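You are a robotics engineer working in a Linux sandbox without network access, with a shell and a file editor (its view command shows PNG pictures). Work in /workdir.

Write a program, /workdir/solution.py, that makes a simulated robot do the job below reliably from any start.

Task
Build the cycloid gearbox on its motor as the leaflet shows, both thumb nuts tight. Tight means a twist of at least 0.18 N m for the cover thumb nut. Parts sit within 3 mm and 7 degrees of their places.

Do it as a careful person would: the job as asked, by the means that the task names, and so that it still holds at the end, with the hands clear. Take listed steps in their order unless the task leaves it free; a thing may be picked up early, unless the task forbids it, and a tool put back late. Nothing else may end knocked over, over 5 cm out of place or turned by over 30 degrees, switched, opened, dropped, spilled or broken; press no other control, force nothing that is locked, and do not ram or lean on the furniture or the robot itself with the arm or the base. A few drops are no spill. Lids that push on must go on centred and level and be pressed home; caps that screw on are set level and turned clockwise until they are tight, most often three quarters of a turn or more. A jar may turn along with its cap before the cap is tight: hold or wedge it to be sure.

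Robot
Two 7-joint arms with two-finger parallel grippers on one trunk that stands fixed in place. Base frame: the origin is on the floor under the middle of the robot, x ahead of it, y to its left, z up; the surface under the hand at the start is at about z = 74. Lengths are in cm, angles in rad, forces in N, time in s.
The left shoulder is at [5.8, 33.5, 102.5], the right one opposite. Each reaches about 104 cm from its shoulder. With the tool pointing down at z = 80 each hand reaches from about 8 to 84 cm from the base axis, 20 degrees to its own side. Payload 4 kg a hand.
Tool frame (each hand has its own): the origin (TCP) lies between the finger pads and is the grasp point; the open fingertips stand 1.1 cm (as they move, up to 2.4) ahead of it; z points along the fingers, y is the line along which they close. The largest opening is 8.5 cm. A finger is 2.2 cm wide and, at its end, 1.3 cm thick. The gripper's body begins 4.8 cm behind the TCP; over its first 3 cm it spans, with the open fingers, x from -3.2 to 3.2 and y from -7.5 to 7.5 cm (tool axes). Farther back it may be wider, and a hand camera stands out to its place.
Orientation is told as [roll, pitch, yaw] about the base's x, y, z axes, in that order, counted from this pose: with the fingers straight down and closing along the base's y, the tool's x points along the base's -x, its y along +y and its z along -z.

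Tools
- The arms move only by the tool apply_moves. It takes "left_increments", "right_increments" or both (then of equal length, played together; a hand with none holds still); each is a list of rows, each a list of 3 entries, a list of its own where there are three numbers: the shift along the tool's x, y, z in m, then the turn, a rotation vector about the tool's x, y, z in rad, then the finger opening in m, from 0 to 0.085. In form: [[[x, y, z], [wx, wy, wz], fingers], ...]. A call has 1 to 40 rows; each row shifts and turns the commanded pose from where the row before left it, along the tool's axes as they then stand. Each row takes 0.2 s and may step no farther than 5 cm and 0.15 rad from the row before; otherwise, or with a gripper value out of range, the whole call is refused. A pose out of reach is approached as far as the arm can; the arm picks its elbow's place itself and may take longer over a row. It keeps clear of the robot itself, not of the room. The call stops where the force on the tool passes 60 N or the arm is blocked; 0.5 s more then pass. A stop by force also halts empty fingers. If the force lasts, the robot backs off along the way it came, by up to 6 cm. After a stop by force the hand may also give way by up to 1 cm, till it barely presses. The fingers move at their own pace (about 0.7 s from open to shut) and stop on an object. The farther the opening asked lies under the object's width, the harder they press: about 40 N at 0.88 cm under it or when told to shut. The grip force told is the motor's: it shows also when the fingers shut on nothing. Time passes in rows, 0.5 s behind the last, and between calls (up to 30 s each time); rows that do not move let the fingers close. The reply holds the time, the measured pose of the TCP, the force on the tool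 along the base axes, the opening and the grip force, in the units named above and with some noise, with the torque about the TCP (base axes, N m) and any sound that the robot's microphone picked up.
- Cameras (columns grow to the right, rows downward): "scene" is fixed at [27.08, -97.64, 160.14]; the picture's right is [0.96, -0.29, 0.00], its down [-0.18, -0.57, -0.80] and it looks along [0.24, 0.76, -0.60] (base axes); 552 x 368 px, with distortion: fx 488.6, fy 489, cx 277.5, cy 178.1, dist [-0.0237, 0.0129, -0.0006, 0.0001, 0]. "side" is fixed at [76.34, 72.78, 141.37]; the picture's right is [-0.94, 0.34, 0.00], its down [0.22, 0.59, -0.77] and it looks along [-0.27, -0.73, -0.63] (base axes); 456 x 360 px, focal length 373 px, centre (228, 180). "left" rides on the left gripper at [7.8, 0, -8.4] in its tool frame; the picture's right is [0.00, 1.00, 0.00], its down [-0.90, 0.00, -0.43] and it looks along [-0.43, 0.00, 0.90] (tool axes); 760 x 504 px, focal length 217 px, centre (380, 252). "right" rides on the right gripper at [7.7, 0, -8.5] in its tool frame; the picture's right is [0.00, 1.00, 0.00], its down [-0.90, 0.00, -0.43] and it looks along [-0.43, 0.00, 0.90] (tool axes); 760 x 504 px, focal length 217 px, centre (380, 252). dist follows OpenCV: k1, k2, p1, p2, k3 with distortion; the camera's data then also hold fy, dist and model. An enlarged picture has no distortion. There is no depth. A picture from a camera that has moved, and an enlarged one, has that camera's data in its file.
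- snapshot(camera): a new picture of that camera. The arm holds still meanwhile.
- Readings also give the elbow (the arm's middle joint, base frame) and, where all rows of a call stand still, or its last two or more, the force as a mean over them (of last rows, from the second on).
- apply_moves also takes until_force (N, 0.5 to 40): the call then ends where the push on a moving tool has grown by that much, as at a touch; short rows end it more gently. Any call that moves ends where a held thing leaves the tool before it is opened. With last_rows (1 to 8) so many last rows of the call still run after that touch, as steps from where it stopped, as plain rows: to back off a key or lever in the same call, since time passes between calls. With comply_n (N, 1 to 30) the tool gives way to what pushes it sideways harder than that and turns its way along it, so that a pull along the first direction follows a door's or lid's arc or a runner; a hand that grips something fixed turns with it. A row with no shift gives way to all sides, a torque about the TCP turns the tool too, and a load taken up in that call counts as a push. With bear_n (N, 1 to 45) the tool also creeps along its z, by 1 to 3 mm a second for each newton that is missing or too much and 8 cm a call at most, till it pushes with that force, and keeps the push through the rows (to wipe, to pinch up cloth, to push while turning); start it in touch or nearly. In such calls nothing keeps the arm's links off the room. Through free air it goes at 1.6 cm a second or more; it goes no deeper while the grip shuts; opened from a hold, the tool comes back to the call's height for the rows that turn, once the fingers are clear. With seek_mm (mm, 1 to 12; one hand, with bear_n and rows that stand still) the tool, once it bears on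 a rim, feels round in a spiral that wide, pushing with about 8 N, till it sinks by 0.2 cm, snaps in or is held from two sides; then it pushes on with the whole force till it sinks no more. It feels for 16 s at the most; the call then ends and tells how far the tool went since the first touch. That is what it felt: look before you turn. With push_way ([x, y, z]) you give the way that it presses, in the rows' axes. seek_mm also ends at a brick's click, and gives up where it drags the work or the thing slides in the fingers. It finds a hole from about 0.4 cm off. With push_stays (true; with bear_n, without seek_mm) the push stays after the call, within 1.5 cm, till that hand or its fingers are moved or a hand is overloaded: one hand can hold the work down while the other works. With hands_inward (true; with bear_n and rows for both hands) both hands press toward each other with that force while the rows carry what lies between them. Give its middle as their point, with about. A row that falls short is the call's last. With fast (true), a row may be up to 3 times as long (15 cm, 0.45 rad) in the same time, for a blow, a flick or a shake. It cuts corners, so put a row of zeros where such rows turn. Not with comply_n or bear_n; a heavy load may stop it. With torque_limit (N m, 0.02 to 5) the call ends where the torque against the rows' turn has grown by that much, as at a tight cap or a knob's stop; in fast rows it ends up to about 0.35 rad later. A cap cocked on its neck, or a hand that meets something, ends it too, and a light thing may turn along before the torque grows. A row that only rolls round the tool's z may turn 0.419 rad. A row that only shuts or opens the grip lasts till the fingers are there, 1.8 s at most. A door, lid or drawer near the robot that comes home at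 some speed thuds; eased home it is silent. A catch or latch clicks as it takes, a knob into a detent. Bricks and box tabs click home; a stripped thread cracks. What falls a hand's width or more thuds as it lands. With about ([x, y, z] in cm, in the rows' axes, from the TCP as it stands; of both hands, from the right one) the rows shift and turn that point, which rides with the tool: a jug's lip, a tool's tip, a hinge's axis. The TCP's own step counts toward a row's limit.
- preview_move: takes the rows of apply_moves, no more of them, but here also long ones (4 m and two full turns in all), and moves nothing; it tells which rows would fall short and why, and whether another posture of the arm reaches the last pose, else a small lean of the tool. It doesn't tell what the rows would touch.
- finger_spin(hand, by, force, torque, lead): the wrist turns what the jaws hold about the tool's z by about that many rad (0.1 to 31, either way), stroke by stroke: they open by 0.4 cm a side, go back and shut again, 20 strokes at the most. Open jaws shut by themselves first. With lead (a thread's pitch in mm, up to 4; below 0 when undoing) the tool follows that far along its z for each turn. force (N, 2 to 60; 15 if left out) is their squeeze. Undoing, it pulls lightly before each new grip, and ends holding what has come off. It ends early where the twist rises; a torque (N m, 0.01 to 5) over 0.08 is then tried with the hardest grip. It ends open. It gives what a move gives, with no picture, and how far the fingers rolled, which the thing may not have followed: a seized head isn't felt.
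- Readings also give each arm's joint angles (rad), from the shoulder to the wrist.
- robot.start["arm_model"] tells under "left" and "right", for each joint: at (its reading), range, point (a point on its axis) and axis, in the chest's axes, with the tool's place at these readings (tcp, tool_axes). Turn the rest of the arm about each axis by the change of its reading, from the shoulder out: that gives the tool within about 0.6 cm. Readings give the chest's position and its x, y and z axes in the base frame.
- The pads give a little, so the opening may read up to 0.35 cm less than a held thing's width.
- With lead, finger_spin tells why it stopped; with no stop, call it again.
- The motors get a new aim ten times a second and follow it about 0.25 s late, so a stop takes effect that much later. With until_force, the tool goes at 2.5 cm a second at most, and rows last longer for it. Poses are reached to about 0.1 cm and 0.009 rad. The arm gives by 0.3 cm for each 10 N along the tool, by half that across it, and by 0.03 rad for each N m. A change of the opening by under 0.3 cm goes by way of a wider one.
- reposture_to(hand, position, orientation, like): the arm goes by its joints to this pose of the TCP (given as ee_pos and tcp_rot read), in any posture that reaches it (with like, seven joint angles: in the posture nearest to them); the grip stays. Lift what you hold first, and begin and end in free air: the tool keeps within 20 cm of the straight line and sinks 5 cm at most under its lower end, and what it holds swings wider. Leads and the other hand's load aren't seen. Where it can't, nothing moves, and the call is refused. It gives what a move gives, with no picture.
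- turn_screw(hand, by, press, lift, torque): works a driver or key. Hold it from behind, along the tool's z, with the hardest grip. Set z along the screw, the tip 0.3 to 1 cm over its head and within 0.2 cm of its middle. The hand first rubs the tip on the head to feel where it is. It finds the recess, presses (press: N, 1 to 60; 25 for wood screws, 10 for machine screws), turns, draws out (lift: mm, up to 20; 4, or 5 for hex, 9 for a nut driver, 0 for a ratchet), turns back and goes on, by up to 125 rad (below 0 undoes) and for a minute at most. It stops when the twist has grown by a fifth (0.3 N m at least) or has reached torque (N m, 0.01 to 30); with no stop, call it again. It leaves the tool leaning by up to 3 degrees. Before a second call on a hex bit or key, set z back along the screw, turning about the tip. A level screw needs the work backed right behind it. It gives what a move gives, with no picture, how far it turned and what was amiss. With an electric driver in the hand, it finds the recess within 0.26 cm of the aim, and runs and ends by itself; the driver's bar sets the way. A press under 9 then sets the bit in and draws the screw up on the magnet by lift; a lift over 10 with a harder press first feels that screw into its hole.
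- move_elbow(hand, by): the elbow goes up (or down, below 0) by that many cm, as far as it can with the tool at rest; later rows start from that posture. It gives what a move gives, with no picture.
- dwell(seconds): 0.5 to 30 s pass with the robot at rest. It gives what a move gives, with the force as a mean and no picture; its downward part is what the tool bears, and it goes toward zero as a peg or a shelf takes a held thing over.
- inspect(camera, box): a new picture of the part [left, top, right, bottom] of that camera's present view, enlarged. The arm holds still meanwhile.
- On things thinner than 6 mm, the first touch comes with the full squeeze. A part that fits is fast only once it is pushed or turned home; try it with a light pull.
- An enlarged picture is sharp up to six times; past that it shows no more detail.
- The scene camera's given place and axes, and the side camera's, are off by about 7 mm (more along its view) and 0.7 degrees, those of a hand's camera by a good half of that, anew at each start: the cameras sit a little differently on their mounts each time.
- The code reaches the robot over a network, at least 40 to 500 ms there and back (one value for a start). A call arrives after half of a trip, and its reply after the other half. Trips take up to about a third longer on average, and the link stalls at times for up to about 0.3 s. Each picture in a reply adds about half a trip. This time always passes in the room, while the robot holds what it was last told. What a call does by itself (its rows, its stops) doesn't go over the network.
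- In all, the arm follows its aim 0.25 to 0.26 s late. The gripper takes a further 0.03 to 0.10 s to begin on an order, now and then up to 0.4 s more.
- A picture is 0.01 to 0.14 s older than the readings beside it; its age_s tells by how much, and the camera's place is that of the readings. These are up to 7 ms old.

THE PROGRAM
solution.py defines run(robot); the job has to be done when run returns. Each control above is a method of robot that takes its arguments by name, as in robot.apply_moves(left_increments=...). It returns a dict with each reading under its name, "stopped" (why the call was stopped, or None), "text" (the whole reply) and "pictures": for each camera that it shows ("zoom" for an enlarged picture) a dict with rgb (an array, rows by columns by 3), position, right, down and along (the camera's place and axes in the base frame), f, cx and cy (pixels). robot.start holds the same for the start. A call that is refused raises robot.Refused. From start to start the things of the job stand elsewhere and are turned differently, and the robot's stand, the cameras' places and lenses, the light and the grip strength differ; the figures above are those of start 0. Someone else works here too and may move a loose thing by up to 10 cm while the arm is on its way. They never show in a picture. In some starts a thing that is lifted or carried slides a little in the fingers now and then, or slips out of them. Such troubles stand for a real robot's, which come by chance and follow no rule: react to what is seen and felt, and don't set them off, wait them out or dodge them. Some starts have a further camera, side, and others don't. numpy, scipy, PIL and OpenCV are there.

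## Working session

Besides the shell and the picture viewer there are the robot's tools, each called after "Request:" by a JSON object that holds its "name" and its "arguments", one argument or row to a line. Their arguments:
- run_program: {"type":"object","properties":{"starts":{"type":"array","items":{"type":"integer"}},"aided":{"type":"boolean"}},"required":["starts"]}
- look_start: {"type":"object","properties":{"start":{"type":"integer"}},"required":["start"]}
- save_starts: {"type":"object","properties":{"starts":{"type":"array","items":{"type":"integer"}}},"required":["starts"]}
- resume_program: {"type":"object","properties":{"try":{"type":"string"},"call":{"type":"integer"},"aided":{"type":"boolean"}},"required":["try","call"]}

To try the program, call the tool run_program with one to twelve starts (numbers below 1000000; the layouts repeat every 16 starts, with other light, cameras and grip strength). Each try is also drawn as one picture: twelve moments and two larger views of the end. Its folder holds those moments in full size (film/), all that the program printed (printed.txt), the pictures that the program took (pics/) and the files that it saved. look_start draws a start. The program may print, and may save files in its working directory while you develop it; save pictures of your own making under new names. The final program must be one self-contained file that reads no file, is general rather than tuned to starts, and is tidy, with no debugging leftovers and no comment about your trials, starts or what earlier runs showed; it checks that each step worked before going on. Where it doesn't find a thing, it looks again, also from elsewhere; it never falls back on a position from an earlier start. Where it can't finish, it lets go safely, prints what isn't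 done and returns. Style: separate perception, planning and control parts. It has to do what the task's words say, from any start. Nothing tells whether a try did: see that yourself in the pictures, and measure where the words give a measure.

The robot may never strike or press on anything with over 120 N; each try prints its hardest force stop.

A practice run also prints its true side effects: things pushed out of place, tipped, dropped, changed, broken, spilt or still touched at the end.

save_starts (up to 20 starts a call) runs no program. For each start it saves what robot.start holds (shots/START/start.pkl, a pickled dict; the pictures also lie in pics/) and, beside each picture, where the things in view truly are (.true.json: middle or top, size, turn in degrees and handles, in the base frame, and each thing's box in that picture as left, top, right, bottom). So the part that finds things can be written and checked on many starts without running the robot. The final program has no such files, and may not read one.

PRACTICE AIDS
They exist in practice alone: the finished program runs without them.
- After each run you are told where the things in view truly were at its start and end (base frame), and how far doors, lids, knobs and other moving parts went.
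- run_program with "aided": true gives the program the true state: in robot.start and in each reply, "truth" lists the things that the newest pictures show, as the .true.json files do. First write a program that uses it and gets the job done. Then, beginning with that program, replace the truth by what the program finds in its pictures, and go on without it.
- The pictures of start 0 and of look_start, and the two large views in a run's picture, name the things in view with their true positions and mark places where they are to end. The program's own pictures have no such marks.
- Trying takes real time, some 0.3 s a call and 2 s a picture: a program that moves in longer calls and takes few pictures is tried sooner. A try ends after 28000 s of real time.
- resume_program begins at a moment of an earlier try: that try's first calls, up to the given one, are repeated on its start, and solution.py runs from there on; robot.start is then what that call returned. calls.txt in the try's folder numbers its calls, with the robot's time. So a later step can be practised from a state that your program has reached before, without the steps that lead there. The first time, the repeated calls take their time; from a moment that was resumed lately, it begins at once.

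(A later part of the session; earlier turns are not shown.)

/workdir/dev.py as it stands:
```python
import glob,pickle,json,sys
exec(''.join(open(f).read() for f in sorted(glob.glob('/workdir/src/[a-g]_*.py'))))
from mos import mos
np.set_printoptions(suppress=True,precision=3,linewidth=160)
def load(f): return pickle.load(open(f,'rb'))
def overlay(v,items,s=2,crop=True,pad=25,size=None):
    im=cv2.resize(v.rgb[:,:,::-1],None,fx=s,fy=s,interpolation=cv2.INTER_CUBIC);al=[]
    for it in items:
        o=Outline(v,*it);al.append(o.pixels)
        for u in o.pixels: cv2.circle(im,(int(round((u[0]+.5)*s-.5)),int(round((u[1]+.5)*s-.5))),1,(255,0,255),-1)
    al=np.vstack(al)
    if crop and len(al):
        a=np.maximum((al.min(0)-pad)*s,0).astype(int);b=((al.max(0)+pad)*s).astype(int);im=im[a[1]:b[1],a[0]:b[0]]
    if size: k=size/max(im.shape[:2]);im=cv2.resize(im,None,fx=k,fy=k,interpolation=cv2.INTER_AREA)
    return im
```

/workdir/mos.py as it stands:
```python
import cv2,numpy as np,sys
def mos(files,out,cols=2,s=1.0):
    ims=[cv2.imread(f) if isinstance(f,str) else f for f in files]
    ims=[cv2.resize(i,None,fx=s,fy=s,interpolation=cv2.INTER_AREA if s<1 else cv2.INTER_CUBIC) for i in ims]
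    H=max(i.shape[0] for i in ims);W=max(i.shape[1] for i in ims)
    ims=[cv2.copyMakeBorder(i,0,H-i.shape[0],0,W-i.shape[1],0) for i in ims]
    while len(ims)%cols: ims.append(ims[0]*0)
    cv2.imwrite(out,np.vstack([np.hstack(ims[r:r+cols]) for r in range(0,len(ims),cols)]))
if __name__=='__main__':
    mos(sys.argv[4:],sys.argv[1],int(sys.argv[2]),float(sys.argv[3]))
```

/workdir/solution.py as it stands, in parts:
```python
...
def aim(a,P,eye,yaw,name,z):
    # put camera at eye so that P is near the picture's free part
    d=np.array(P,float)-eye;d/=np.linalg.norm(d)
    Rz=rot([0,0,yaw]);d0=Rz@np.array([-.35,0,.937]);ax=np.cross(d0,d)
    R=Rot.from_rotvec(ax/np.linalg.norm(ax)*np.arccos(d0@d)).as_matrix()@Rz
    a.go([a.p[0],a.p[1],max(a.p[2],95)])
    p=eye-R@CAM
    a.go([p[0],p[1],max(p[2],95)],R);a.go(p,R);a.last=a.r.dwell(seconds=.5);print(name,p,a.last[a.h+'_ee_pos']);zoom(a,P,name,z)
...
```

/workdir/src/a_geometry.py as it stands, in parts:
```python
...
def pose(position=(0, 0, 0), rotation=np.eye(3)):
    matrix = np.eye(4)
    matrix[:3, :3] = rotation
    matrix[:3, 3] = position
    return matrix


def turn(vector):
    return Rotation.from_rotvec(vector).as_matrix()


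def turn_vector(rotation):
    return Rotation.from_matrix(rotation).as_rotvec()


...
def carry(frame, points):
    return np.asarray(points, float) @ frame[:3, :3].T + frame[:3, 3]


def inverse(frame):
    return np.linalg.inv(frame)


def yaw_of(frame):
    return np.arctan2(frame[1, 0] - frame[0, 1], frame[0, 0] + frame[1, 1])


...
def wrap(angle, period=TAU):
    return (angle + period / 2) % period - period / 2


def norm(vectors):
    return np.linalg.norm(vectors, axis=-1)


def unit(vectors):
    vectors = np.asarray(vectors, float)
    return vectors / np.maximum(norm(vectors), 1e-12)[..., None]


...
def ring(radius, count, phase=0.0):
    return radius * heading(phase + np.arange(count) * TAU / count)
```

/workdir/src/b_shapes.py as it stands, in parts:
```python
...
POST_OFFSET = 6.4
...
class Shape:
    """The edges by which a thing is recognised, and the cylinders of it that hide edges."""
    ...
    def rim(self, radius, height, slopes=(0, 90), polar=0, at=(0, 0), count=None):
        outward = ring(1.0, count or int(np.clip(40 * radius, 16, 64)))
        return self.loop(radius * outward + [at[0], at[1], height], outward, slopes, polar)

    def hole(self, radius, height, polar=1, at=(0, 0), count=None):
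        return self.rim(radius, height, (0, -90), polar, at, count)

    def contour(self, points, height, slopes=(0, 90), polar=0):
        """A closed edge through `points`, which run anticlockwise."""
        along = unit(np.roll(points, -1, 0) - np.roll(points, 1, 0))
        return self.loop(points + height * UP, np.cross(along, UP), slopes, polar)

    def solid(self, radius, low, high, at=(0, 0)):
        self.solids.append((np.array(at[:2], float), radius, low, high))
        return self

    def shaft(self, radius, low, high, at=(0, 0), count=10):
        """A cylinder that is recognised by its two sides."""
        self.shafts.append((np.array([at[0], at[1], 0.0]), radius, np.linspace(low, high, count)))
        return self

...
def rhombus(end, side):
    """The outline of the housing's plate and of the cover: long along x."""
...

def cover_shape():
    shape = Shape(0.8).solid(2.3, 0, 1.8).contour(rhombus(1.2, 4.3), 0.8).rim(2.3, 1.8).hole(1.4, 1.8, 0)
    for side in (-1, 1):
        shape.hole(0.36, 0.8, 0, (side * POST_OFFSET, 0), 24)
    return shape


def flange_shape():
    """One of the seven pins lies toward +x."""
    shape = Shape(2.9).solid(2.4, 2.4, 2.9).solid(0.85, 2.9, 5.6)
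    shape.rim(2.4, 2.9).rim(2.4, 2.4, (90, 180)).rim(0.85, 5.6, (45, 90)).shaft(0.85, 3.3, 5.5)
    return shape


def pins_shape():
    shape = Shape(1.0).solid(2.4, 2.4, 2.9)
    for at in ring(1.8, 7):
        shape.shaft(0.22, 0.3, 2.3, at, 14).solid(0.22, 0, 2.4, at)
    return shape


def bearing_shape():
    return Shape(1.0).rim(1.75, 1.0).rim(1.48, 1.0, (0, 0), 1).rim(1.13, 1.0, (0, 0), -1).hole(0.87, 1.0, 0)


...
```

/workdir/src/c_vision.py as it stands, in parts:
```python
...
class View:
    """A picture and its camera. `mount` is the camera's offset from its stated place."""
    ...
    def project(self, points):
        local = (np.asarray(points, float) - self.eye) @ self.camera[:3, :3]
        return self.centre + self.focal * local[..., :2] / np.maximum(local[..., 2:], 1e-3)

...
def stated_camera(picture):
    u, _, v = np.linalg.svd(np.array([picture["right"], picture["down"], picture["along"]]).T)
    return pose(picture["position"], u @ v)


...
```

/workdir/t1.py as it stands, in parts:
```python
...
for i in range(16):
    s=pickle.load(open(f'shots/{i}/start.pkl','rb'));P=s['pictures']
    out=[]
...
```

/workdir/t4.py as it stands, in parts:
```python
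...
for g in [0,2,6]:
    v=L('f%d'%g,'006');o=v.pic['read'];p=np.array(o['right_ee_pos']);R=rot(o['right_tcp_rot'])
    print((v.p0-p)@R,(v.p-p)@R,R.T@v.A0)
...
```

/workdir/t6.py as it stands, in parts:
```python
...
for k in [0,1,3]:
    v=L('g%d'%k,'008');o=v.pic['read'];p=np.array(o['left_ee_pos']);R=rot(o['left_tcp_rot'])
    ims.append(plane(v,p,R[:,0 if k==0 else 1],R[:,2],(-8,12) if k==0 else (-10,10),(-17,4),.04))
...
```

View /workdir/v/a.png

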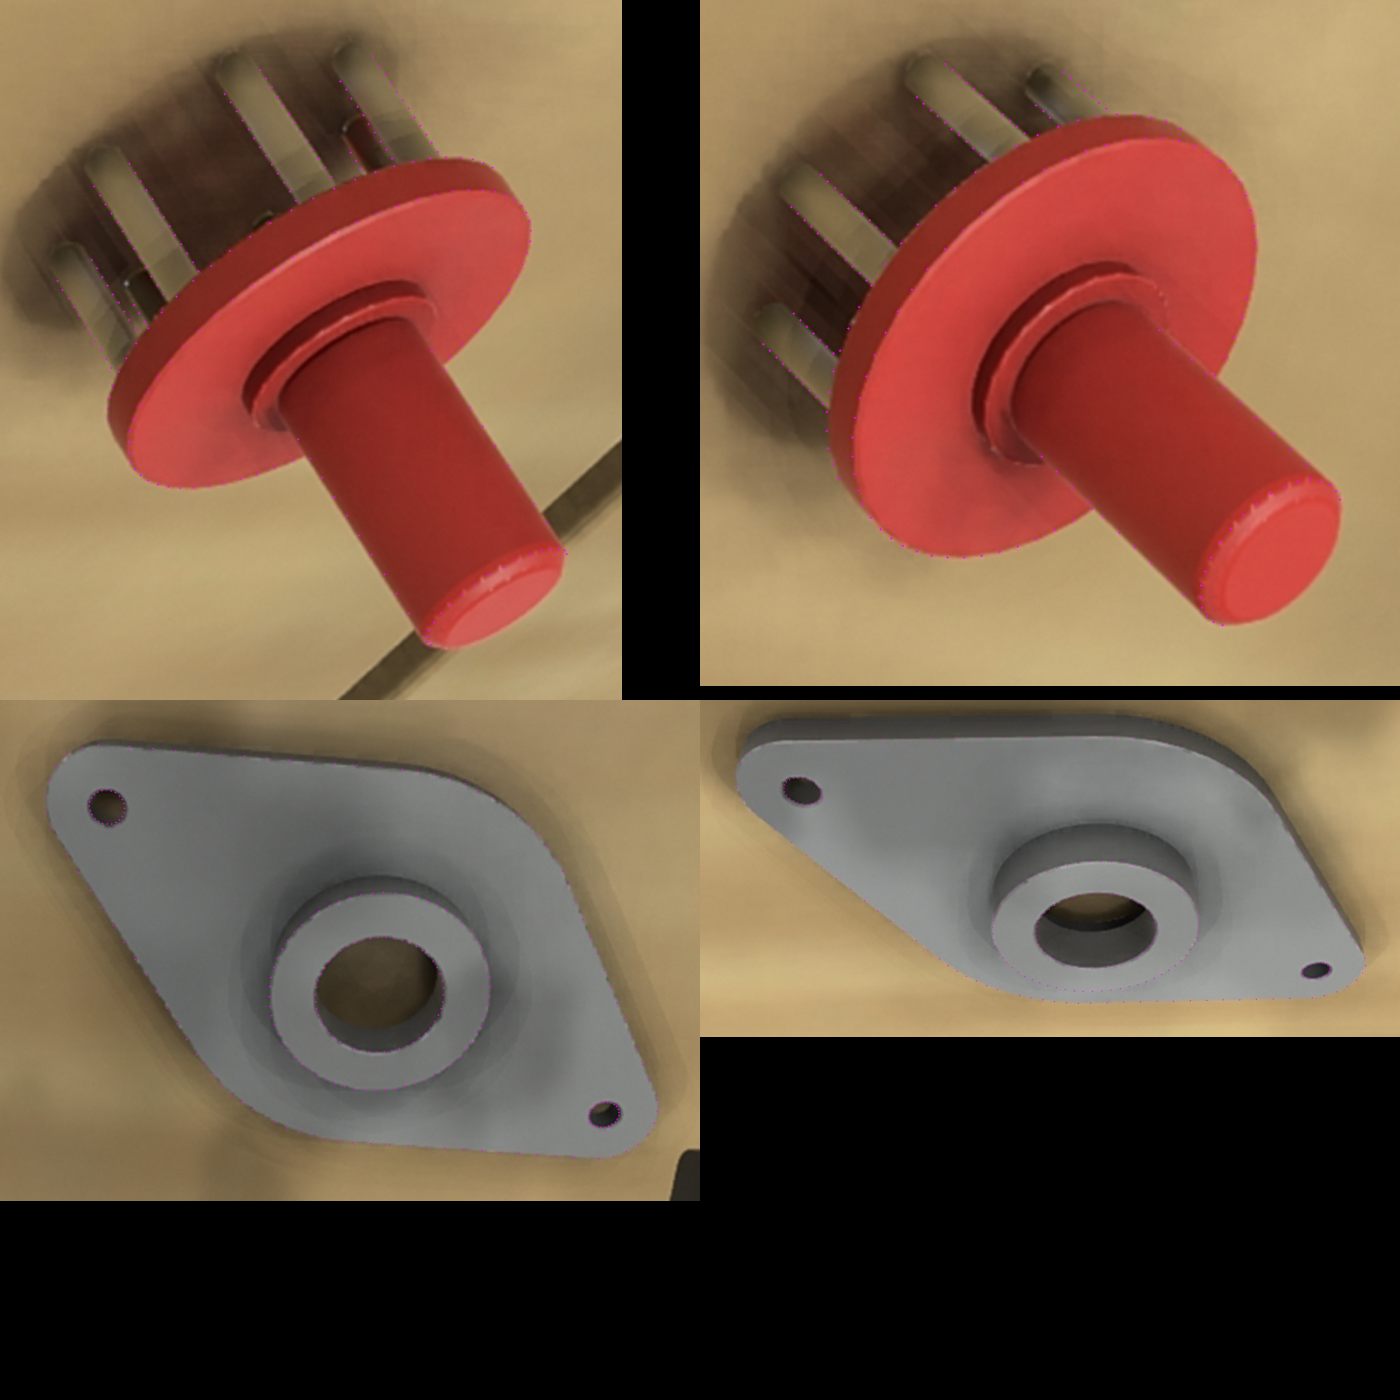

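```bash
cd /workdir; python3 - <<'EOF'
import re
s=open('src/b_shapes.py').read()
a=s.index('def cover_shape');b=s.index('def bearing_shape')
s=s[:a]+'''def cover_shape():
    shape = Shape(0.7).solid(2.2, 0, 1.8).contour(rhombus(1.2, 4.3), 0.7).rim(2.2, 1.8).hole(1.28, 1.8, 0)
    for side in (-1, 1):
        shape.hole(0.34, 0.7, 0, (side * POST_OFFSET, 0), 24)
    return shape


def flange_shape():
    shape = Shape(2.45).solid(2.39, 2.0, 2.45).solid(0.83, 2.45, 5.65)
    return shape.rim(2.39, 2.45).rim(2.39, 2.02, (90, 180)).rim(0.83, 5.65, (45, 90)).shaft(0.83, 3.0, 5.5)


def pins_shape():
    """The flange's seven pins; one lies toward +x."""
    shape = Shape(1.0).solid(2.39, 2.0, 2.45)
    for at in ring(1.8, 7):
        shape.shaft(0.2, 0.3, 1.9, at, 14).solid(0.2, 0, 2.0, at)
    return shape


'''+s[b:]
open('src/b_shapes.py','w').write(s)
import pickle
for i in range(16):
    s=pickle.load(open(f'shots/{i}/start.pkl','rb'));print(i,s['left_joint angles'],s['right_joint angles'],s['left_tcp_rot'],s['right_tcp_rot'])
EOF
cat > src/e_reach.py <<'EOF'
# ======================================================================================
# Planning: what an arm reaches, and where the hand has room
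# ======================================================================================

SIDES = {"right": -1, "left": 1}
WRIST_TO_TCP = 31.0
ARM_SPAN = 71.3


def tool_pose(position, yaw=0.0, tilt=(0, 0, 0)):
    """Fingers down, turned by `yaw` about the vertical, then tilted by the turn vector `tilt`."""
    return pose(position, turn(tilt) @ turn(yaw * UP) @ FINGERS_DOWN)


def tool_angles(tool):
    axis = np.cross(-UP, tool[:3, 2])
    tilt = unit(axis) * np.arccos(np.clip(-tool[2, 2], -1, 1))
    return yaw_of(turn(-tilt) @ tool[:3, :3] @ FINGERS_DOWN), tilt


def tilt_toward(direction, angle):
    """The tilt that makes the fingers point toward the level `direction`."""
    return angle * unit(np.cross(direction, UP))


class Reach:
    """The poses that one arm can take with its elbow up."""

    def __init__(self, side, start):
        self.sign = SIDES[side]
        chest = pose(start["chest position"], np.array(start["chest axes"]).T)
        self.shoulder = carry(chest, start["arm_model"][side]["point"][1])

    def wrist(self, tool):
        return tool[:3, 3] - WRIST_TO_TCP * tool[:3, 2] - self.shoulder

    def bearing(self, point):
        return np.arctan2(*(point - self.shoulder)[1::-1])

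    def middle_yaw(self, tool):
        """The hand's yaw with the last joint in the middle of its range."""
        return np.arctan2(*self.wrist(tool)[1::-1]) + self.sign * 3.0

    def roll(self, tool):
        """About how far the last joint is from the middle of its range."""
        return wrap(tool_angles(tool)[0] - self.middle_yaw(tool))

    def allows(self, tool, roll_limit=2.65):
        wrist = self.wrist(tool)
        span = norm(wrist)
        if not 30 < span < ARM_SPAN or abs(self.roll(tool)) > roll_limit:
            return False
        sag = np.arccos(np.clip((span ** 2 + 31.4 ** 2 - 42.1 ** 2) / (2 * span * 31.4), -1, 1))
        forearm = turn(sag * unit(np.cross(UP, wrist))) @ unit(wrist)
        return forearm @ tool[:3, 2] > np.cos(1.85)


EOF
cat > src/g_control.py <<'EOF'
# ======================================================================================
# Control: one hand's moves, grip and camera
# ======================================================================================

class Trouble(Exception):
    """A step did not work; the job decides whether to try it again."""


class Hand:
    def __init__(self, robot, side):
        self.robot, self.side = robot, side
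        self.reach = Reach(side, robot.start)
        self.take_in(robot.start)
        self.aim = self.tool
        self.grip = min(self.opening, 8.5)
        lens = robot.start["pictures"][side]
        self.lens = {key: lens[key] for key in ("f", "cx", "cy")}
        self.size = np.array(lens["rgb"].shape[1::-1])
        self.camera_on_tool = inverse(self.tool) @ stated_camera(lens)
        self.mount = np.zeros(6)
        self.housing = None

    def take_in(self, reply):
        self.reply = reply
        rotation = Rotation.from_euler("xyz", reply[self.side + "_tcp_rot"]).as_matrix()
        self.tool = pose(reply[self.side + "_ee_pos"], rotation @ FINGERS_DOWN)
        self.force = np.array(reply[self.side + "_contact_force"], float)
        self.opening = reply[self.side + "_opening"]
        self.last_joint = reply[self.side + "_joint angles"][6]
        return reply

    def call(self, control, **arguments):
        """Uses a control that moves the hand by itself."""
        reply = self.take_in(getattr(self.robot, control)(**arguments))
        self.aim = self.tool
        return reply

    def play(self, poses, grip=None, **options):
        """Sends the hand through `poses`, a row each; gives why it stopped, or None."""
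        self.grip = self.grip if grip is None else float(np.clip(grip, 0, 8.5))
        for first in range(0, len(poses), 40):
            rows = []
            for target in poses[first:first + 40]:
                step = inverse(self.aim) @ target
                rows.append([(step[:3, 3] / 100).tolist(), turn_vector(step[:3, :3]).tolist(), self.grip / 100])
                self.aim = target
            reply = self.take_in(self.robot.apply_moves(**{self.side + "_increments": rows}, **options))
            if reply["stopped"] or "bear_n" in options:
                self.aim = self.tool
            if reply["stopped"]:
                return reply["stopped"]
        return None

    def path(self, targets, pace, turn_pace=0.14):
        """Rows to each of `targets` in turn, rolling the way that the last joint has room for."""
        poses, here = [], self.aim
        yaw, tilt = tool_angles(here)
        by_joint = self.reach.middle_yaw(here) - self.reach.sign * self.last_joint
        yaw = by_joint + wrap(yaw - by_joint)
        for target in targets:
            new_yaw, new_tilt = tool_angles(target)
            if abs(wrap(new_yaw - yaw)) < 0.2:
                new_yaw = yaw + wrap(new_yaw - yaw)
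            else:
                new_yaw = self.reach.middle_yaw(target) + self.reach.roll(target)
            shift = target[:3, 3] - here[:3, 3]
            swing = np.hypot(new_yaw - yaw, norm(new_tilt - tilt)) * (1 + 0.3 * max(norm(tilt), norm(new_tilt)))
            count = max(1, int(np.ceil(max(norm(shift) / pace, swing / turn_pace))))
            for part in np.arange(1, count + 1) / count:
                poses.append(tool_pose(here[:3, 3] + part * shift, yaw + part * (new_yaw - yaw),
                                       tilt + part * (new_tilt - tilt)))
            here, yaw, tilt = target, new_yaw, new_tilt
        return poses

    def error(self, target):
        return norm(target[:3, 3] - self.tool[:3, 3]), norm(turn_vector(target[:3, :3] @ self.tool[:3, :3].T))

    def move(self, *targets, grip=None, pace=4.5):
        """Moves through free air."""
        stop = self.play(self.path(targets, pace), grip)
        if stop:
            raise Trouble(f"the {self.side} hand was stopped: {stop}")
        shift, angle = self.error(targets[-1])
        if shift > 0.4 or angle > 0.012:
            self.take_in(self.robot.dwell(seconds=0.5))
            self.aim = self.tool
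            self.play(self.path(targets[-1:], pace))
            shift, angle = self.error(targets[-1])
            if shift > 0.8 or angle > 0.05:
                self.aim = self.tool
                raise Trouble(f"the {self.side} hand fell {shift:.1f} cm and {angle:.2f} rad short")

    def trim(self, target, within=0.04, tries=6):
        """Corrects the last fraction of a millimetre sideways; the joints move in small steps."""
        for attempt in range(tries):
            miss = target[:3, 3] - self.tool[:3, 3]
            twist = turn_vector(target[:3, :3] @ self.tool[:3, :3].T)
            if norm(miss[:2]) < within * (1 + attempt / 6) and abs(miss[2]) < 0.1 and norm(twist) < 0.007:
                break
            self.play([pose(self.aim[:3, 3] + 0.7 * miss, turn(0.7 * twist) @ self.aim[:3, :3])])
            self.aim = target

    def set_grip(self, opening):
        self.play([self.aim], opening)

    def view_from(self, tool):
        """The camera's whole view, without a picture, with the hand at `tool`."""
        camera = tool @ self.camera_on_tool
        picture = dict(self.lens, rgb=np.empty((*self.size[::-1], 0)), position=camera[:3, 3],
                       right=camera[:3, 0], down=camera[:3, 1], along=camera[:3, 2])
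        return View(picture, self.mount, tool)

    def picture(self, middle, zoom):
        half = self.size / (2 * zoom)
        middle = np.clip(middle, half, self.size - half)
        box = [float(edge) for edge in (*(middle - half), *(middle + half))]
        picture = self.robot.inspect(camera=self.side, box=box)["pictures"]["zoom"]
        return View(picture, self.mount, stated_camera(picture) @ inverse(self.camera_on_tool))

    def look(self, points):
        """An enlarged picture that just holds `points`."""
        pixels = self.view_from(self.tool).project(np.reshape(points, (-1, 3)))
        low, high = pixels.min(0), pixels.max(0)
        zoom = np.clip(np.min(self.size / np.maximum(high - low, 1)), 1, 6)
        return self.picture((low + high) / 2, zoom)


EOF
cat > dbg.py <<'EOF'
import pickle, time as _time
_N=[0]
_pic=Hand.picture
def _picture(self,middle,zoom):
    v=_pic(self,middle,zoom);_N[0]+=1
    import sys
    who=[];f=sys._getframe(1)
    while f and len(who)<4:
        if f.f_code.co_name not in('look','_picture'): who.append(f.f_code.co_name)
        f=f.f_back
    v.n=_N[0]
    ok,buf=cv2.imencode('.png',v.rgb)
    c=v.stated
    pickle.dump(dict(png=buf,f=v.focal,cx=v.centre[0]+.5,cy=v.centre[1]+.5,position=c[:3,3],right=c[:3,0],down=c[:3,1],along=c[:3,2],mount=self.mount,tool=v.tool,opening=self.opening,side=self.side,who=who,housing=self.housing,clock=self.reply['clock']),open('v%03d.pkl'%_N[0],'wb'))
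    return v
Hand.picture=_picture
np.set_printoptions(suppress=True,precision=3,linewidth=160)
EOF
cat >> dev.py <<'EOF'
def V(run,n):
    d=load(glob.glob(f'/workdir/runs/{run}*/v{n:03d}.pkl')[0]);d['rgb']=cv2.imdecode(d['png'],cv2.IMREAD_UNCHANGED)
    v=View(d,d['mount'],d['tool']);v.d=d;return v
def truth(start):
    T={}
    for f in glob.glob(f'/workdir/shots/{start%16}/pics/*.true.json'):
        for t in json.load(open(f))['things']: T[(t['name'],tuple(t['centre']))]=t
    return list(T.values())
EOF
cat > probe.py <<'EOF'
def run(robot):
    for side in SIDES:
        h=Hand(robot,side);s=SIDES[side]
        for x,z,t in[(54,104,0),(72,102,.28)]:
            T=tool_pose([x,20*s,z],0.0 if 0 else s*.1,tilt_toward([1,0,0],t));print(h.reach.allows(T),h.reach.roll(T))
            h.move(T);print(h.reply[side+'_joint angles'],h.error(T))
            h.picture([380,152],2)
        h.move(tool_pose([40,45*s,105],s*.7))
EOF
cat src/[a-g]_*.py dbg.py probe.py > solution.py
```

```text
0 [-0.342, 0.433, -0.82, 1.492, 0.319, 1.354, 2.641] [-0.494, 0.316, -1.131, 1.529, 0.286, 1.477, 2.496] [0.0, 0.0, 0.0] [0.002, 0.0, 0.0]
1 [0.295, 0.365, -0.377, 1.223, 0.131, 1.576, 2.492] [-0.831, 0.553, -1.445, 1.562, 0.55, 1.513, 2.513] [0.0, 0.0, 0.0] [0.0, 0.0, 0.0]
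2 [-0.222, 0.175, -0.661, 1.478, 0.106, 1.525, 2.704] [-0.326, 0.41, 0.487, 1.337, -0.19, 1.44, -2.339] [0.0, 0.0, 0.0] [0.0, 0.0, 0.0]
3 [2.295, -0.86, 1.3, 1.642, 0.833, 1.726, 2.183] [0.194, 0.344, -0.476, 1.241, 0.155, 1.592, 2.498] [0.0, 0.0, 0.0] [0.0, 0.0, 0.0]
4 [-0.304, 0.415, -1.066, 1.534, 0.367, 1.408, 2.356] [-0.66, 0.595, -1.431, 1.412, 0.59, 1.623, 2.435] [0.0, 0.0, 0.0] [0.0, 0.0, 0.0]
5 [-0.18, 0.522, -0.831, 1.326, 0.379, 1.454, 2.517] [-0.67, 0.579, -1.367, 1.492, 0.567, 1.525, 2.454] [0.0, 0.0, 0.0] [0.0, 0.0, 0.0]
6 [0.058, 0.576, -0.639, 1.232, 0.333, 1.436, 2.482] [-0.531, 0.382, -1.251, 1.548, 0.365, 1.475, 2.407] [0.0, 0.0, 0.0] [0.0, 0.0, 0.0]
7 [0.22, 0.471, -0.585, 1.367, 0.258, 1.379, 2.337] [0.452, 0.52, 0.962, 1.398, -0.424, 1.438, -2.639] [0.0, 0.0, 0.0] [0.0, -0.001, 0.0]
8 [0.36, 0.401, -0.337, 1.26, 0.129, 1.501, 2.461] [-0.888, 0.393, -1.618, 1.496, 0.394, 1.658, 2.443] [0.0, 0.0, 0.0] [0.0, 0.0, 0.0]
9 [0.667, 0.173, 0.009, 1.374, -0.002, 1.595, 2.484] [-0.723, 0.562, -1.367, 1.539, 0.552, 1.489, 2.484] [0.0, 0.0, 0.0] [0.0, 0.0, 0.0]
10 [-0.063, 0.244, -0.604, 1.428, 0.138, 1.511, 2.608] [-0.267, 0.288, -0.862, 1.525, 0.22, 1.428, 2.534] [0.0, 0.0, 0.0] [0.002, -0.002, 0.0]
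11 [-0.063, 0.168, -0.482, 1.485, 0.077, 1.508, 2.724] [-0.658, 0.358, -1.374, 1.463, 0.351, 1.602, 2.45] [0.0, 0.0, 0.0] [0.0, -0.001, 0.0]
12 [-0.454, 0.635, -1.23, 1.456, 0.597, 1.466, 2.367] [-0.525, 0.29, -1.138, 1.489, 0.262, 1.527, 2.534] [0.0, 0.0, 0.0] [0.002, -0.002, 0.0]
13 [-0.878, 0.496, -1.728, 1.552, 0.49, 1.662, 2.32] [0.682, 0.204, -0.007, 1.354, 0.002, 1.581, 2.454] [0.0, 0.0, 0.0] [0.0, 0.001, 0.0]
14 [0.148, 0.291, -0.417, 1.468, 0.119, 1.408, 2.574] [-0.733, 0.518, -1.398, 1.396, 0.511, 1.635, 2.539] [0.0, 0.0, 0.0] [0.0, -0.002, -0.002]
15 [-0.494, 0.297, -0.775, 1.538, 0.209, 1.393, 2.845] [-0.302, 0.318, -0.976, 1.405, 0.262, 1.555, 2.487] [0.0, 0.0, 0.0] [0.0, 0.0, 0.0]
```

Request:
{"name": "run_program", "arguments": {
  "starts": [0,2,3,7,9,13]
}}

```text
start 0: the program ran to its end; ended at 16 s after 10 calls; force stops 0; side effects: none; picture: runs/009_start0/film.png
truly, at the start (base frame, cm): yellow cam middle [71.2, -3.4, 74.6], turned -17.0 degrees; orange lobed disc middle [55.8, 7.6, 74.5], turned -151.0 degrees; green cam middle [44.6, -10.2, 74.6], turned -2.0 degrees; blue lobed disc middle [49.3, 23.2, 74.5], turned -172.0 degrees; ring roller middle [46.0, -24.9, 76.9], turned -71.0 degrees; ring roller middle [47.3, -28.9, 76.9], turned -71.0 degrees; ring roller middle [48.6, -32.9, 76.9], turned -71.0 degrees; ring roller middle [50.0, -36.9, 76.9], turned -71.0 degrees; ring roller middle [50.7, -23.3, 76.9], turned -71.0 degrees; ring roller middle [52.0, -27.3, 76.9], turned -71.0 degrees; ring roller middle [53.4, -31.3, 76.9], turned -71.0 degrees; ring roller middle [54.7, -35.3, 76.9], turned -71.0 degrees; output flange middle [59.8, 38.6, 76.9], turned 89.0 degrees; ball bearing middle [64.2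, -19.1, 74.5], turned -109.0 degrees; gearbox cover middle [76.2, -24.8, 74.9], turned 56.0 degrees; cover thumb nut middle [55.9, 21.9, 74.7], turned 172.0 degrees
truly, at the end (base frame, cm): yellow cam middle [71.2, -3.4, 74.6], turned -17.0 degrees; orange lobed disc middle [55.8, 7.6, 74.5], turned -151.0 degrees; green cam middle [44.6, -10.2, 74.6], turned -2.0 degrees; blue lobed disc middle [49.3, 23.2, 74.5], turned -172.0 degrees; ring roller middle [46.0, -24.9, 76.9], turned -71.0 degrees; ring roller middle [47.3, -28.9, 76.9], turned -71.0 degrees; ring roller middle [48.6, -32.9, 76.9], turned -71.0 degrees; ring roller middle [50.0, -36.9, 76.9], turned -71.0 degrees; ring roller middle [50.7, -23.3, 76.9], turned -71.0 degrees; ring roller middle [52.0, -27.3, 76.9], turned -71.0 degrees; ring roller middle [53.4, -31.3, 76.9], turned -71.0 degrees; ring roller middle [54.7, -35.3, 76.9], turned -71.0 degrees; output flange middle [59.8, 38.6, 76.9], turned 89.0 degrees; ball bearing middle [64.2, -19.1, 74.5], turned -109.0 degrees; gearbox cover middle [76.2, -24.8, 74.9], turned 56.0 degrees; cover thumb nut middle [55.9, 21.9, 74.7], turned 172.0 degrees
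True 2.627813873777093
[-0.236, 0.623, -0.944, 1.26, 0.496, 1.492, 2.389] (np.float64(0.12569805089976605), np.float64(0.004124559693672611))
False 2.6706315380011443
[-0.082, 0.834, -0.82, 0.904, 0.712, 1.358, 2.496] (np.float64(0.2707397274136105), np.float64(0.010096477639476659))
True -2.6266680509189446
[-0.154, 0.569, -0.754, 1.251, 0.377, 1.464, 2.484] (np.float64(0.020000000000003126), np.float64(0.0037424585390711845))
False -2.6697044905965797
[-0.035, 0.796, -0.654, 0.911, 0.576, 1.306, 2.559] (np.float64(0.07874007874011237), np.float64(0.004928748467400508))

start 2: the program ran to its end; ended at 27 s after 11 calls; force stops 0; side effects: none; picture: runs/009_start2/film.png
truly, at the start (base frame, cm): yellow cam middle [80.4, 38.9, 74.6], turned 68.0 degrees; orange lobed disc middle [70.3, 34.2, 74.5], turned 24.0 degrees; green cam middle [50.8, 25.4, 74.6], turned -2.0 degrees; blue lobed disc middle [54.8, 15.2, 74.5], turned -73.0 degrees; ring roller middle [63.3, -17.8, 76.9], turned -87.0 degrees; ring roller middle [63.5, -22.0, 76.9], turned -87.0 degrees; ring roller middle [63.7, -26.2, 76.9], turned -87.0 degrees; ring roller middle [63.9, -30.4, 76.9], turned -87.0 degrees; ring roller middle [68.3, -17.6, 76.9], turned -87.0 degrees; ring roller middle [68.5, -21.8, 76.9], turned -87.0 degrees; ring roller middle [68.7, -26.0, 76.9], turned -87.0 degrees; ring roller middle [68.9, -30.2, 76.9], turned -87.0 degrees; output flange middle [54.5, 45.1, 76.9], turned -119.0 degrees; ball bearing middle [66.1, 20.2, 74.5], turned 101.0 degrees; gearbox cover middle [74.8, 0.6, 74.9], turned -85.0 degrees; cover thumb nut middle [52.1, 5.3, 74.7], turned 165.0 degrees
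truly, at the end (base frame, cm): yellow cam middle [80.4, 38.9, 74.6], turned 68.0 degrees; orange lobed disc middle [70.3, 34.2, 74.5], turned 24.0 degrees; green cam middle [50.8, 25.4, 74.6], turned -2.0 degrees; blue lobed disc middle [54.8, 15.2, 74.5], turned -73.0 degrees; ring roller middle [63.3, -17.8, 76.9], turned -87.0 degrees; ring roller middle [63.5, -22.0, 76.9], turned -87.0 degrees; ring roller middle [63.7, -26.2, 76.9], turned -87.0 degrees; ring roller middle [63.9, -30.4, 76.9], turned -87.0 degrees; ring roller middle [68.3, -17.6, 76.9], turned -87.0 degrees; ring roller middle [68.5, -21.8, 76.9], turned -87.0 degrees; ring roller middle [68.7, -26.0, 76.9], turned -87.0 degrees; ring roller middle [68.9, -30.2, 76.9], turned -87.0 degrees; output flange middle [54.5, 45.1, 76.9], turned -119.0 degrees; ball bearing middle [66.1, 20.2, 74.5], turned 101.0 degrees; gearbox cover middle [74.8, 0.6, 74.9], turned -85.0 degrees; cover thumb nut middle [52.1, 5.3, 74.7], turned 165.0 degrees
True 2.6263136650327787
[0.838, 0.613, 1.07, 1.3, -0.529, 1.522, -3.067] (np.float64(0.2830194339617028), np.float64(0.004897344994994994))
False 2.669424160358359
[0.628, 0.852, 1.063, 0.965, -0.771, 1.368, -3.06] (np.float64(0.1870828693386963), np.float64(0.0019135684677353045))
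True -2.626235893609869
[-0.073, 0.527, -0.586, 1.262, 0.284, 1.433, 2.553] (np.float64(0.06403124237433296), np.float64(0.002))
False -2.669395542090241
[0.014, 0.759, -0.511, 0.932, 0.463, 1.264, 2.604] (np.float64(0.2626785107312754), np.float64(0.0019135684677353045))

start 3: the program ran to its end; ended at 13 s after 10 calls; force stops 0; side effects: none; picture: runs/009_start3/film.png
truly, at the start (base frame, cm): yellow cam middle [54.3, 41.8, 74.6], turned -121.0 degrees; orange lobed disc middle [90.8, 28.5, 74.5], turned 2.0 degrees; green cam middle [56.8, -7.1, 74.6], turned -89.0 degrees; blue lobed disc middle [51.6, 13.7, 74.5], turned 44.0 degrees; ring roller middle [56.0, -15.5, 76.9], turned -87.0 degrees; ring roller middle [56.2, -19.7, 76.9], turned -87.0 degrees; ring roller middle [56.4, -23.9, 76.9], turned -87.0 degrees; ring roller middle [56.6, -28.1, 76.9], turned -87.0 degrees; ring roller middle [61.0, -15.3, 76.9], turned -87.0 degrees; ring roller middle [61.2, -19.5, 76.9], turned -87.0 degrees; ring roller middle [61.4, -23.7, 76.9], turned -87.0 degrees; ring roller middle [61.6, -27.9, 76.9], turned -87.0 degrees; output flange middle [70.3, 16.5, 76.9], turned -5.0 degrees; ball bearing middle [75.8, -0.2, 74.5], turned 51.0 degrees; gearbox cover middle [77.6, -15.5, 74.9], turned 77.0 degrees; cover thumb nut middle [72.3, 28.3, 74.7], turned -19.0 degrees
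truly, at the end (base frame, cm): yellow cam middle [54.3, 41.8, 74.6], turned -121.0 degrees; orange lobed disc middle [90.8, 28.5, 74.5], turned 2.0 degrees; green cam middle [56.8, -7.1, 74.6], turned -89.0 degrees; blue lobed disc middle [51.6, 13.7, 74.5], turned 44.0 degrees; ring roller middle [56.0, -15.5, 76.9], turned -87.0 degrees; ring roller middle [56.2, -19.7, 76.9], turned -87.0 degrees; ring roller middle [56.4, -23.9, 76.9], turned -87.0 degrees; ring roller middle [56.6, -28.1, 76.9], turned -87.0 degrees; ring roller middle [61.0, -15.3, 76.9], turned -87.0 degrees; ring roller middle [61.2, -19.5, 76.9], turned -87.0 degrees; ring roller middle [61.4, -23.7, 76.9], turned -87.0 degrees; ring roller middle [61.6, -27.9, 76.9], turned -87.0 degrees; output flange middle [70.3, 16.5, 76.9], turned -5.0 degrees; ball bearing middle [75.8, -0.2, 74.5], turned 51.0 degrees; gearbox cover middle [77.6, -15.5, 74.9], turned 77.0 degrees; cover thumb nut middle [72.3, 28.3, 74.7], turned -19.0 degrees
True 2.6247629917949347
[0.024, 0.501, -0.405, 1.258, 0.19, 1.428, 2.625] (np.float64(0.07483314773548008), np.float64(0.00969256979597996))
False 2.668289186067452
[0.073, 0.745, -0.356, 0.92, 0.335, 1.251, 2.665] (np.float64(0.14696938456699238), np.float64(0.00566279784524464))
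True -2.640496063434559
[2.721, -0.902, 1.56, 1.3, 0.918, 1.747, 2.1] (np.float64(0.08306623862917448), np.float64(0.0030000000000000005))
False -2.6819361587379342
[2.89, -1.03, 1.691, 0.965, 1.243, 1.571, 2.328] (np.float64(0.08062257748298444), np.float64(0.001998952871648527))

start 7: the program ran to its end; ended at 24 s after 11 calls; force stops 0; side effects: none; picture: runs/009_start7/film.png
truly, at the start (base frame, cm): yellow cam middle [57.9, 24.3, 74.6], turned 51.0 degrees; orange lobed disc middle [74.2, 23.8, 74.5], turned -164.0 degrees; green cam middle [66.1, -28.2, 74.6], turned 117.0 degrees; blue lobed disc middle [87.5, 10.4, 74.5], turned 170.0 degrees; ring roller middle [58.5, -39.3, 76.9], turned -63.0 degrees; ring roller middle [60.4, -43.0, 76.9], turned -63.0 degrees; ring roller middle [62.3, -46.8, 76.9], turned -63.0 degrees; ring roller middle [64.2, -50.5, 76.9], turned -63.0 degrees; ring roller middle [63.0, -37.0, 76.9], turned -63.0 degrees; ring roller middle [64.9, -40.8, 76.9], turned -63.0 degrees; ring roller middle [66.8, -44.5, 76.9], turned -63.0 degrees; ring roller middle [68.6, -48.3, 76.9], turned -63.0 degrees; output flange middle [54.7, -21.0, 76.9], turned -92.0 degrees; ball bearing middle [64.6, 14.8, 74.5], turned -2.0 degrees; gearbox cover middle [83.1, -6.6, 74.9], turned 118.0 degrees; cover thumb nut middle [66.3, 4.0, 74.7], turned -86.0 degrees
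truly, at the end (base frame, cm): yellow cam middle [57.9, 24.3, 74.6], turned 51.0 degrees; orange lobed disc middle [74.2, 23.8, 74.5], turned -164.0 degrees; green cam middle [66.1, -28.2, 74.6], turned 117.0 degrees; blue lobed disc middle [87.5, 10.4, 74.5], turned 170.0 degrees; ring roller middle [58.5, -39.3, 76.9], turned -63.0 degrees; ring roller middle [60.4, -43.0, 76.9], turned -63.0 degrees; ring roller middle [62.3, -46.8, 76.9], turned -63.0 degrees; ring roller middle [64.2, -50.5, 76.9], turned -63.0 degrees; ring roller middle [63.0, -37.0, 76.9], turned -63.0 degrees; ring roller middle [64.9, -40.8, 76.9], turned -63.0 degrees; ring roller middle [66.8, -44.5, 76.9], turned -63.0 degrees; ring roller middle [68.6, -48.3, 76.9], turned -63.0 degrees; output flange middle [54.7, -21.0, 76.9], turned -92.0 degrees; ball bearing middle [64.6, 14.8, 74.5], turned -2.0 degrees; gearbox cover middle [83.1, -6.6, 74.9], turned 118.0 degrees; cover thumb nut middle [66.3, 4.0, 74.7], turned -86.0 degrees
True 2.624578110521048
[0.841, 0.611, 1.079, 1.299, -0.531, 1.527, -3.068] (np.float64(0.16911534525287505), np.float64(0.002236067902964175))
False 2.6682389641211532
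[0.628, 0.86, 1.073, 0.949, -0.777, 1.382, -3.068] (np.float64(0.31843366656181016), np.float64(0.0043857173508820785))
True -2.6251794522060266
[-0.051, 0.518, -0.534, 1.26, 0.253, 1.428, 2.581] (np.float64(0.13601470508735872), np.float64(0.007071067523129957))
False -2.668668065223155
[0.028, 0.764, -0.466, 0.916, 0.422, 1.264, 2.63] (np.float64(0.1476482306023347), np.float64(0.005340753974849734))

start 9: the program ran to its end; ended at 14 s after 10 calls; force stops 0; side effects: none; picture: runs/009_start9/film.png
truly, at the start (base frame, cm): yellow cam middle [71.6, -17.1, 74.6], turned -112.0 degrees; orange lobed disc middle [60.5, 13.7, 74.5], turned 94.0 degrees; green cam middle [80.4, -20.8, 74.6], turned -149.0 degrees; blue lobed disc middle [54.4, 0.8, 74.5], turned 40.0 degrees; ring roller middle [58.3, -26.0, 76.9], turned -77.0 degrees; ring roller middle [59.3, -30.1, 76.9], turned -77.0 degrees; ring roller middle [60.2, -34.1, 76.9], turned -77.0 degrees; ring roller middle [61.2, -38.2, 76.9], turned -77.0 degrees; ring roller middle [63.2, -24.8, 76.9], turned -77.0 degrees; ring roller middle [64.1, -28.9, 76.9], turned -77.0 degrees; ring roller middle [65.1, -33.0, 76.9], turned -77.0 degrees; ring roller middle [66.0, -37.1, 76.9], turned -77.0 degrees; output flange middle [71.1, -2.3, 76.9], turned 139.0 degrees; ball bearing middle [83.3, 19.6, 74.5], turned 81.0 degrees; gearbox cover middle [82.2, -35.1, 74.9], turned -96.0 degrees; cover thumb nut middle [83.8, -10.5, 74.7], turned -172.0 degrees
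truly, at the end (base frame, cm): yellow cam middle [71.6, -17.1, 74.6], turned -112.0 degrees; orange lobed disc middle [60.5, 13.7, 74.5], turned 94.0 degrees; green cam middle [80.4, -20.8, 74.6], turned -149.0 degrees; blue lobed disc middle [54.4, 0.8, 74.5], turned 40.0 degrees; ring roller middle [58.3, -26.0, 76.9], turned -77.0 degrees; ring roller middle [59.3, -30.1, 76.9], turned -77.0 degrees; ring roller middle [60.2, -34.1, 76.9], turned -77.0 degrees; ring roller middle [61.2, -38.2, 76.9], turned -77.0 degrees; ring roller middle [63.2, -24.8, 76.9], turned -77.0 degrees; ring roller middle [64.1, -28.9, 76.9], turned -77.0 degrees; ring roller middle [65.1, -33.0, 76.9], turned -77.0 degrees; ring roller middle [66.0, -37.1, 76.9], turned -77.0 degrees; output flange middle [71.1, -2.3, 76.9], turned 139.0 degrees; ball bearing middle [83.3, 19.6, 74.5], turned 81.0 degrees; gearbox cover middle [82.2, -35.1, 74.9], turned -96.0 degrees; cover thumb nut middle [83.8, -10.5, 74.7], turned -172.0 degrees
True 2.6296931632278167
[-0.298, 0.71, -1.155, 1.248, 0.641, 1.566, 2.29] (np.float64(0.08717797887081487), np.float64(0.0036055508594387276))
False 2.6721637975249966
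[-0.138, 0.899, -1.033, 0.901, 0.895, 1.414, 2.433] (np.float64(0.14899664425751308), np.float64(0.0037684713714446825))
True -2.6255834934736986
[0.323, 0.461, 0.101, 1.279, -0.051, 1.407, 2.82] (np.float64(0.19723082923316168), np.float64(0.005827861464552869))
False -2.669174748127285
[0.29, 0.714, 0.157, 0.942, -0.054, 1.215, 2.866] (np.float64(0.15394804318340127), np.float64(0.0023123097995802156))

start 13: the program ran to its end; ended at 17 s after 10 calls; force stops 0; side effects: none; picture: runs/009_start13/film.png
truly, at the start (base frame, cm): yellow cam middle [53.6, -0.6, 74.6], turned 165.0 degrees; orange lobed disc middle [62.1, 33.3, 74.5], turned -56.0 degrees; green cam middle [75.6, 46.8, 74.6], turned -24.0 degrees; blue lobed disc middle [67.8, 48.0, 74.5], turned 103.0 degrees; ring roller middle [58.1, -16.9, 76.9], turned -93.0 degrees; ring roller middle [57.9, -21.1, 76.9], turned -93.0 degrees; ring roller middle [57.7, -25.3, 76.9], turned -93.0 degrees; ring roller middle [57.5, -29.5, 76.9], turned -93.0 degrees; ring roller middle [63.1, -17.2, 76.9], turned -93.0 degrees; ring roller middle [62.9, -21.4, 76.9], turned -93.0 degrees; ring roller middle [62.7, -25.6, 76.9], turned -93.0 degrees; ring roller middle [62.5, -29.8, 76.9], turned -93.0 degrees; output flange middle [54.0, 45.1, 76.9], turned 110.0 degrees; ball bearing middle [55.4, 15.6, 74.5], turned 93.0 degrees; gearbox cover middle [74.0, -1.3, 74.9], turned 82.0 degrees; cover thumb nut middle [79.1, 18.6, 74.7], turned -29.0 degrees
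truly, at the end (base frame, cm): yellow cam middle [53.6, -0.6, 74.6], turned 165.0 degrees; orange lobed disc middle [62.1, 33.3, 74.5], turned -56.0 degrees; green cam middle [75.6, 46.8, 74.6], turned -24.0 degrees; blue lobed disc middle [67.8, 48.0, 74.5], turned 103.0 degrees; ring roller middle [58.1, -16.9, 76.9], turned -93.0 degrees; ring roller middle [57.9, -21.1, 76.9], turned -93.0 degrees; ring roller middle [57.7, -25.3, 76.9], turned -93.0 degrees; ring roller middle [57.5, -29.5, 76.9], turned -93.0 degrees; ring roller middle [63.1, -17.2, 76.9], turned -93.0 degrees; ring roller middle [62.9, -21.4, 76.9], turned -93.0 degrees; ring roller middle [62.7, -25.6, 76.9], turned -93.0 degrees; ring roller middle [62.5, -29.8, 76.9], turned -93.0 degrees; output flange middle [54.0, 45.1, 76.9], turned 110.0 degrees; ball bearing middle [55.4, 15.6, 74.5], turned 93.0 degrees; gearbox cover middle [74.0, -1.3, 74.9], turned 82.0 degrees; cover thumb nut middle [79.1, 18.6, 74.7], turned -29.0 degrees
True 2.6256684640195544
[0.316, 0.461, 0.089, 1.272, -0.038, 1.41, 2.813] (np.float64(0.13747727084867034), np.float64(0.0036055508594387267))
False 2.669262732892392
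[0.272, 0.717, 0.115, 0.929, -0.021, 1.227, 2.854] (np.float64(0.11357816691600665), np.float64(0.00550914991200715))
True -2.6308656110278466
[-0.323, 0.766, -1.274, 1.251, 0.723, 1.606, 2.224] (np.float64(0.32619012860600005), np.float64(0.0014142135329103147))
False -2.673136653029686
[-0.159, 0.929, -1.133, 0.92, 0.986, 1.442, 2.391] (np.float64(0.25632011235952845), np.float64(0.00379459888991982))
```

```bash
cd /workdir; cat > t9.py <<'EOF'
from dev import *
mos([V(f'009_start{s}',n).rgb[::-1,::-1,::-1] for s in(7,9) for n in(4,2,3,1)],'v/a.png',2,.8)
EOF
python3 t9.py
```

```text
(no output)
```

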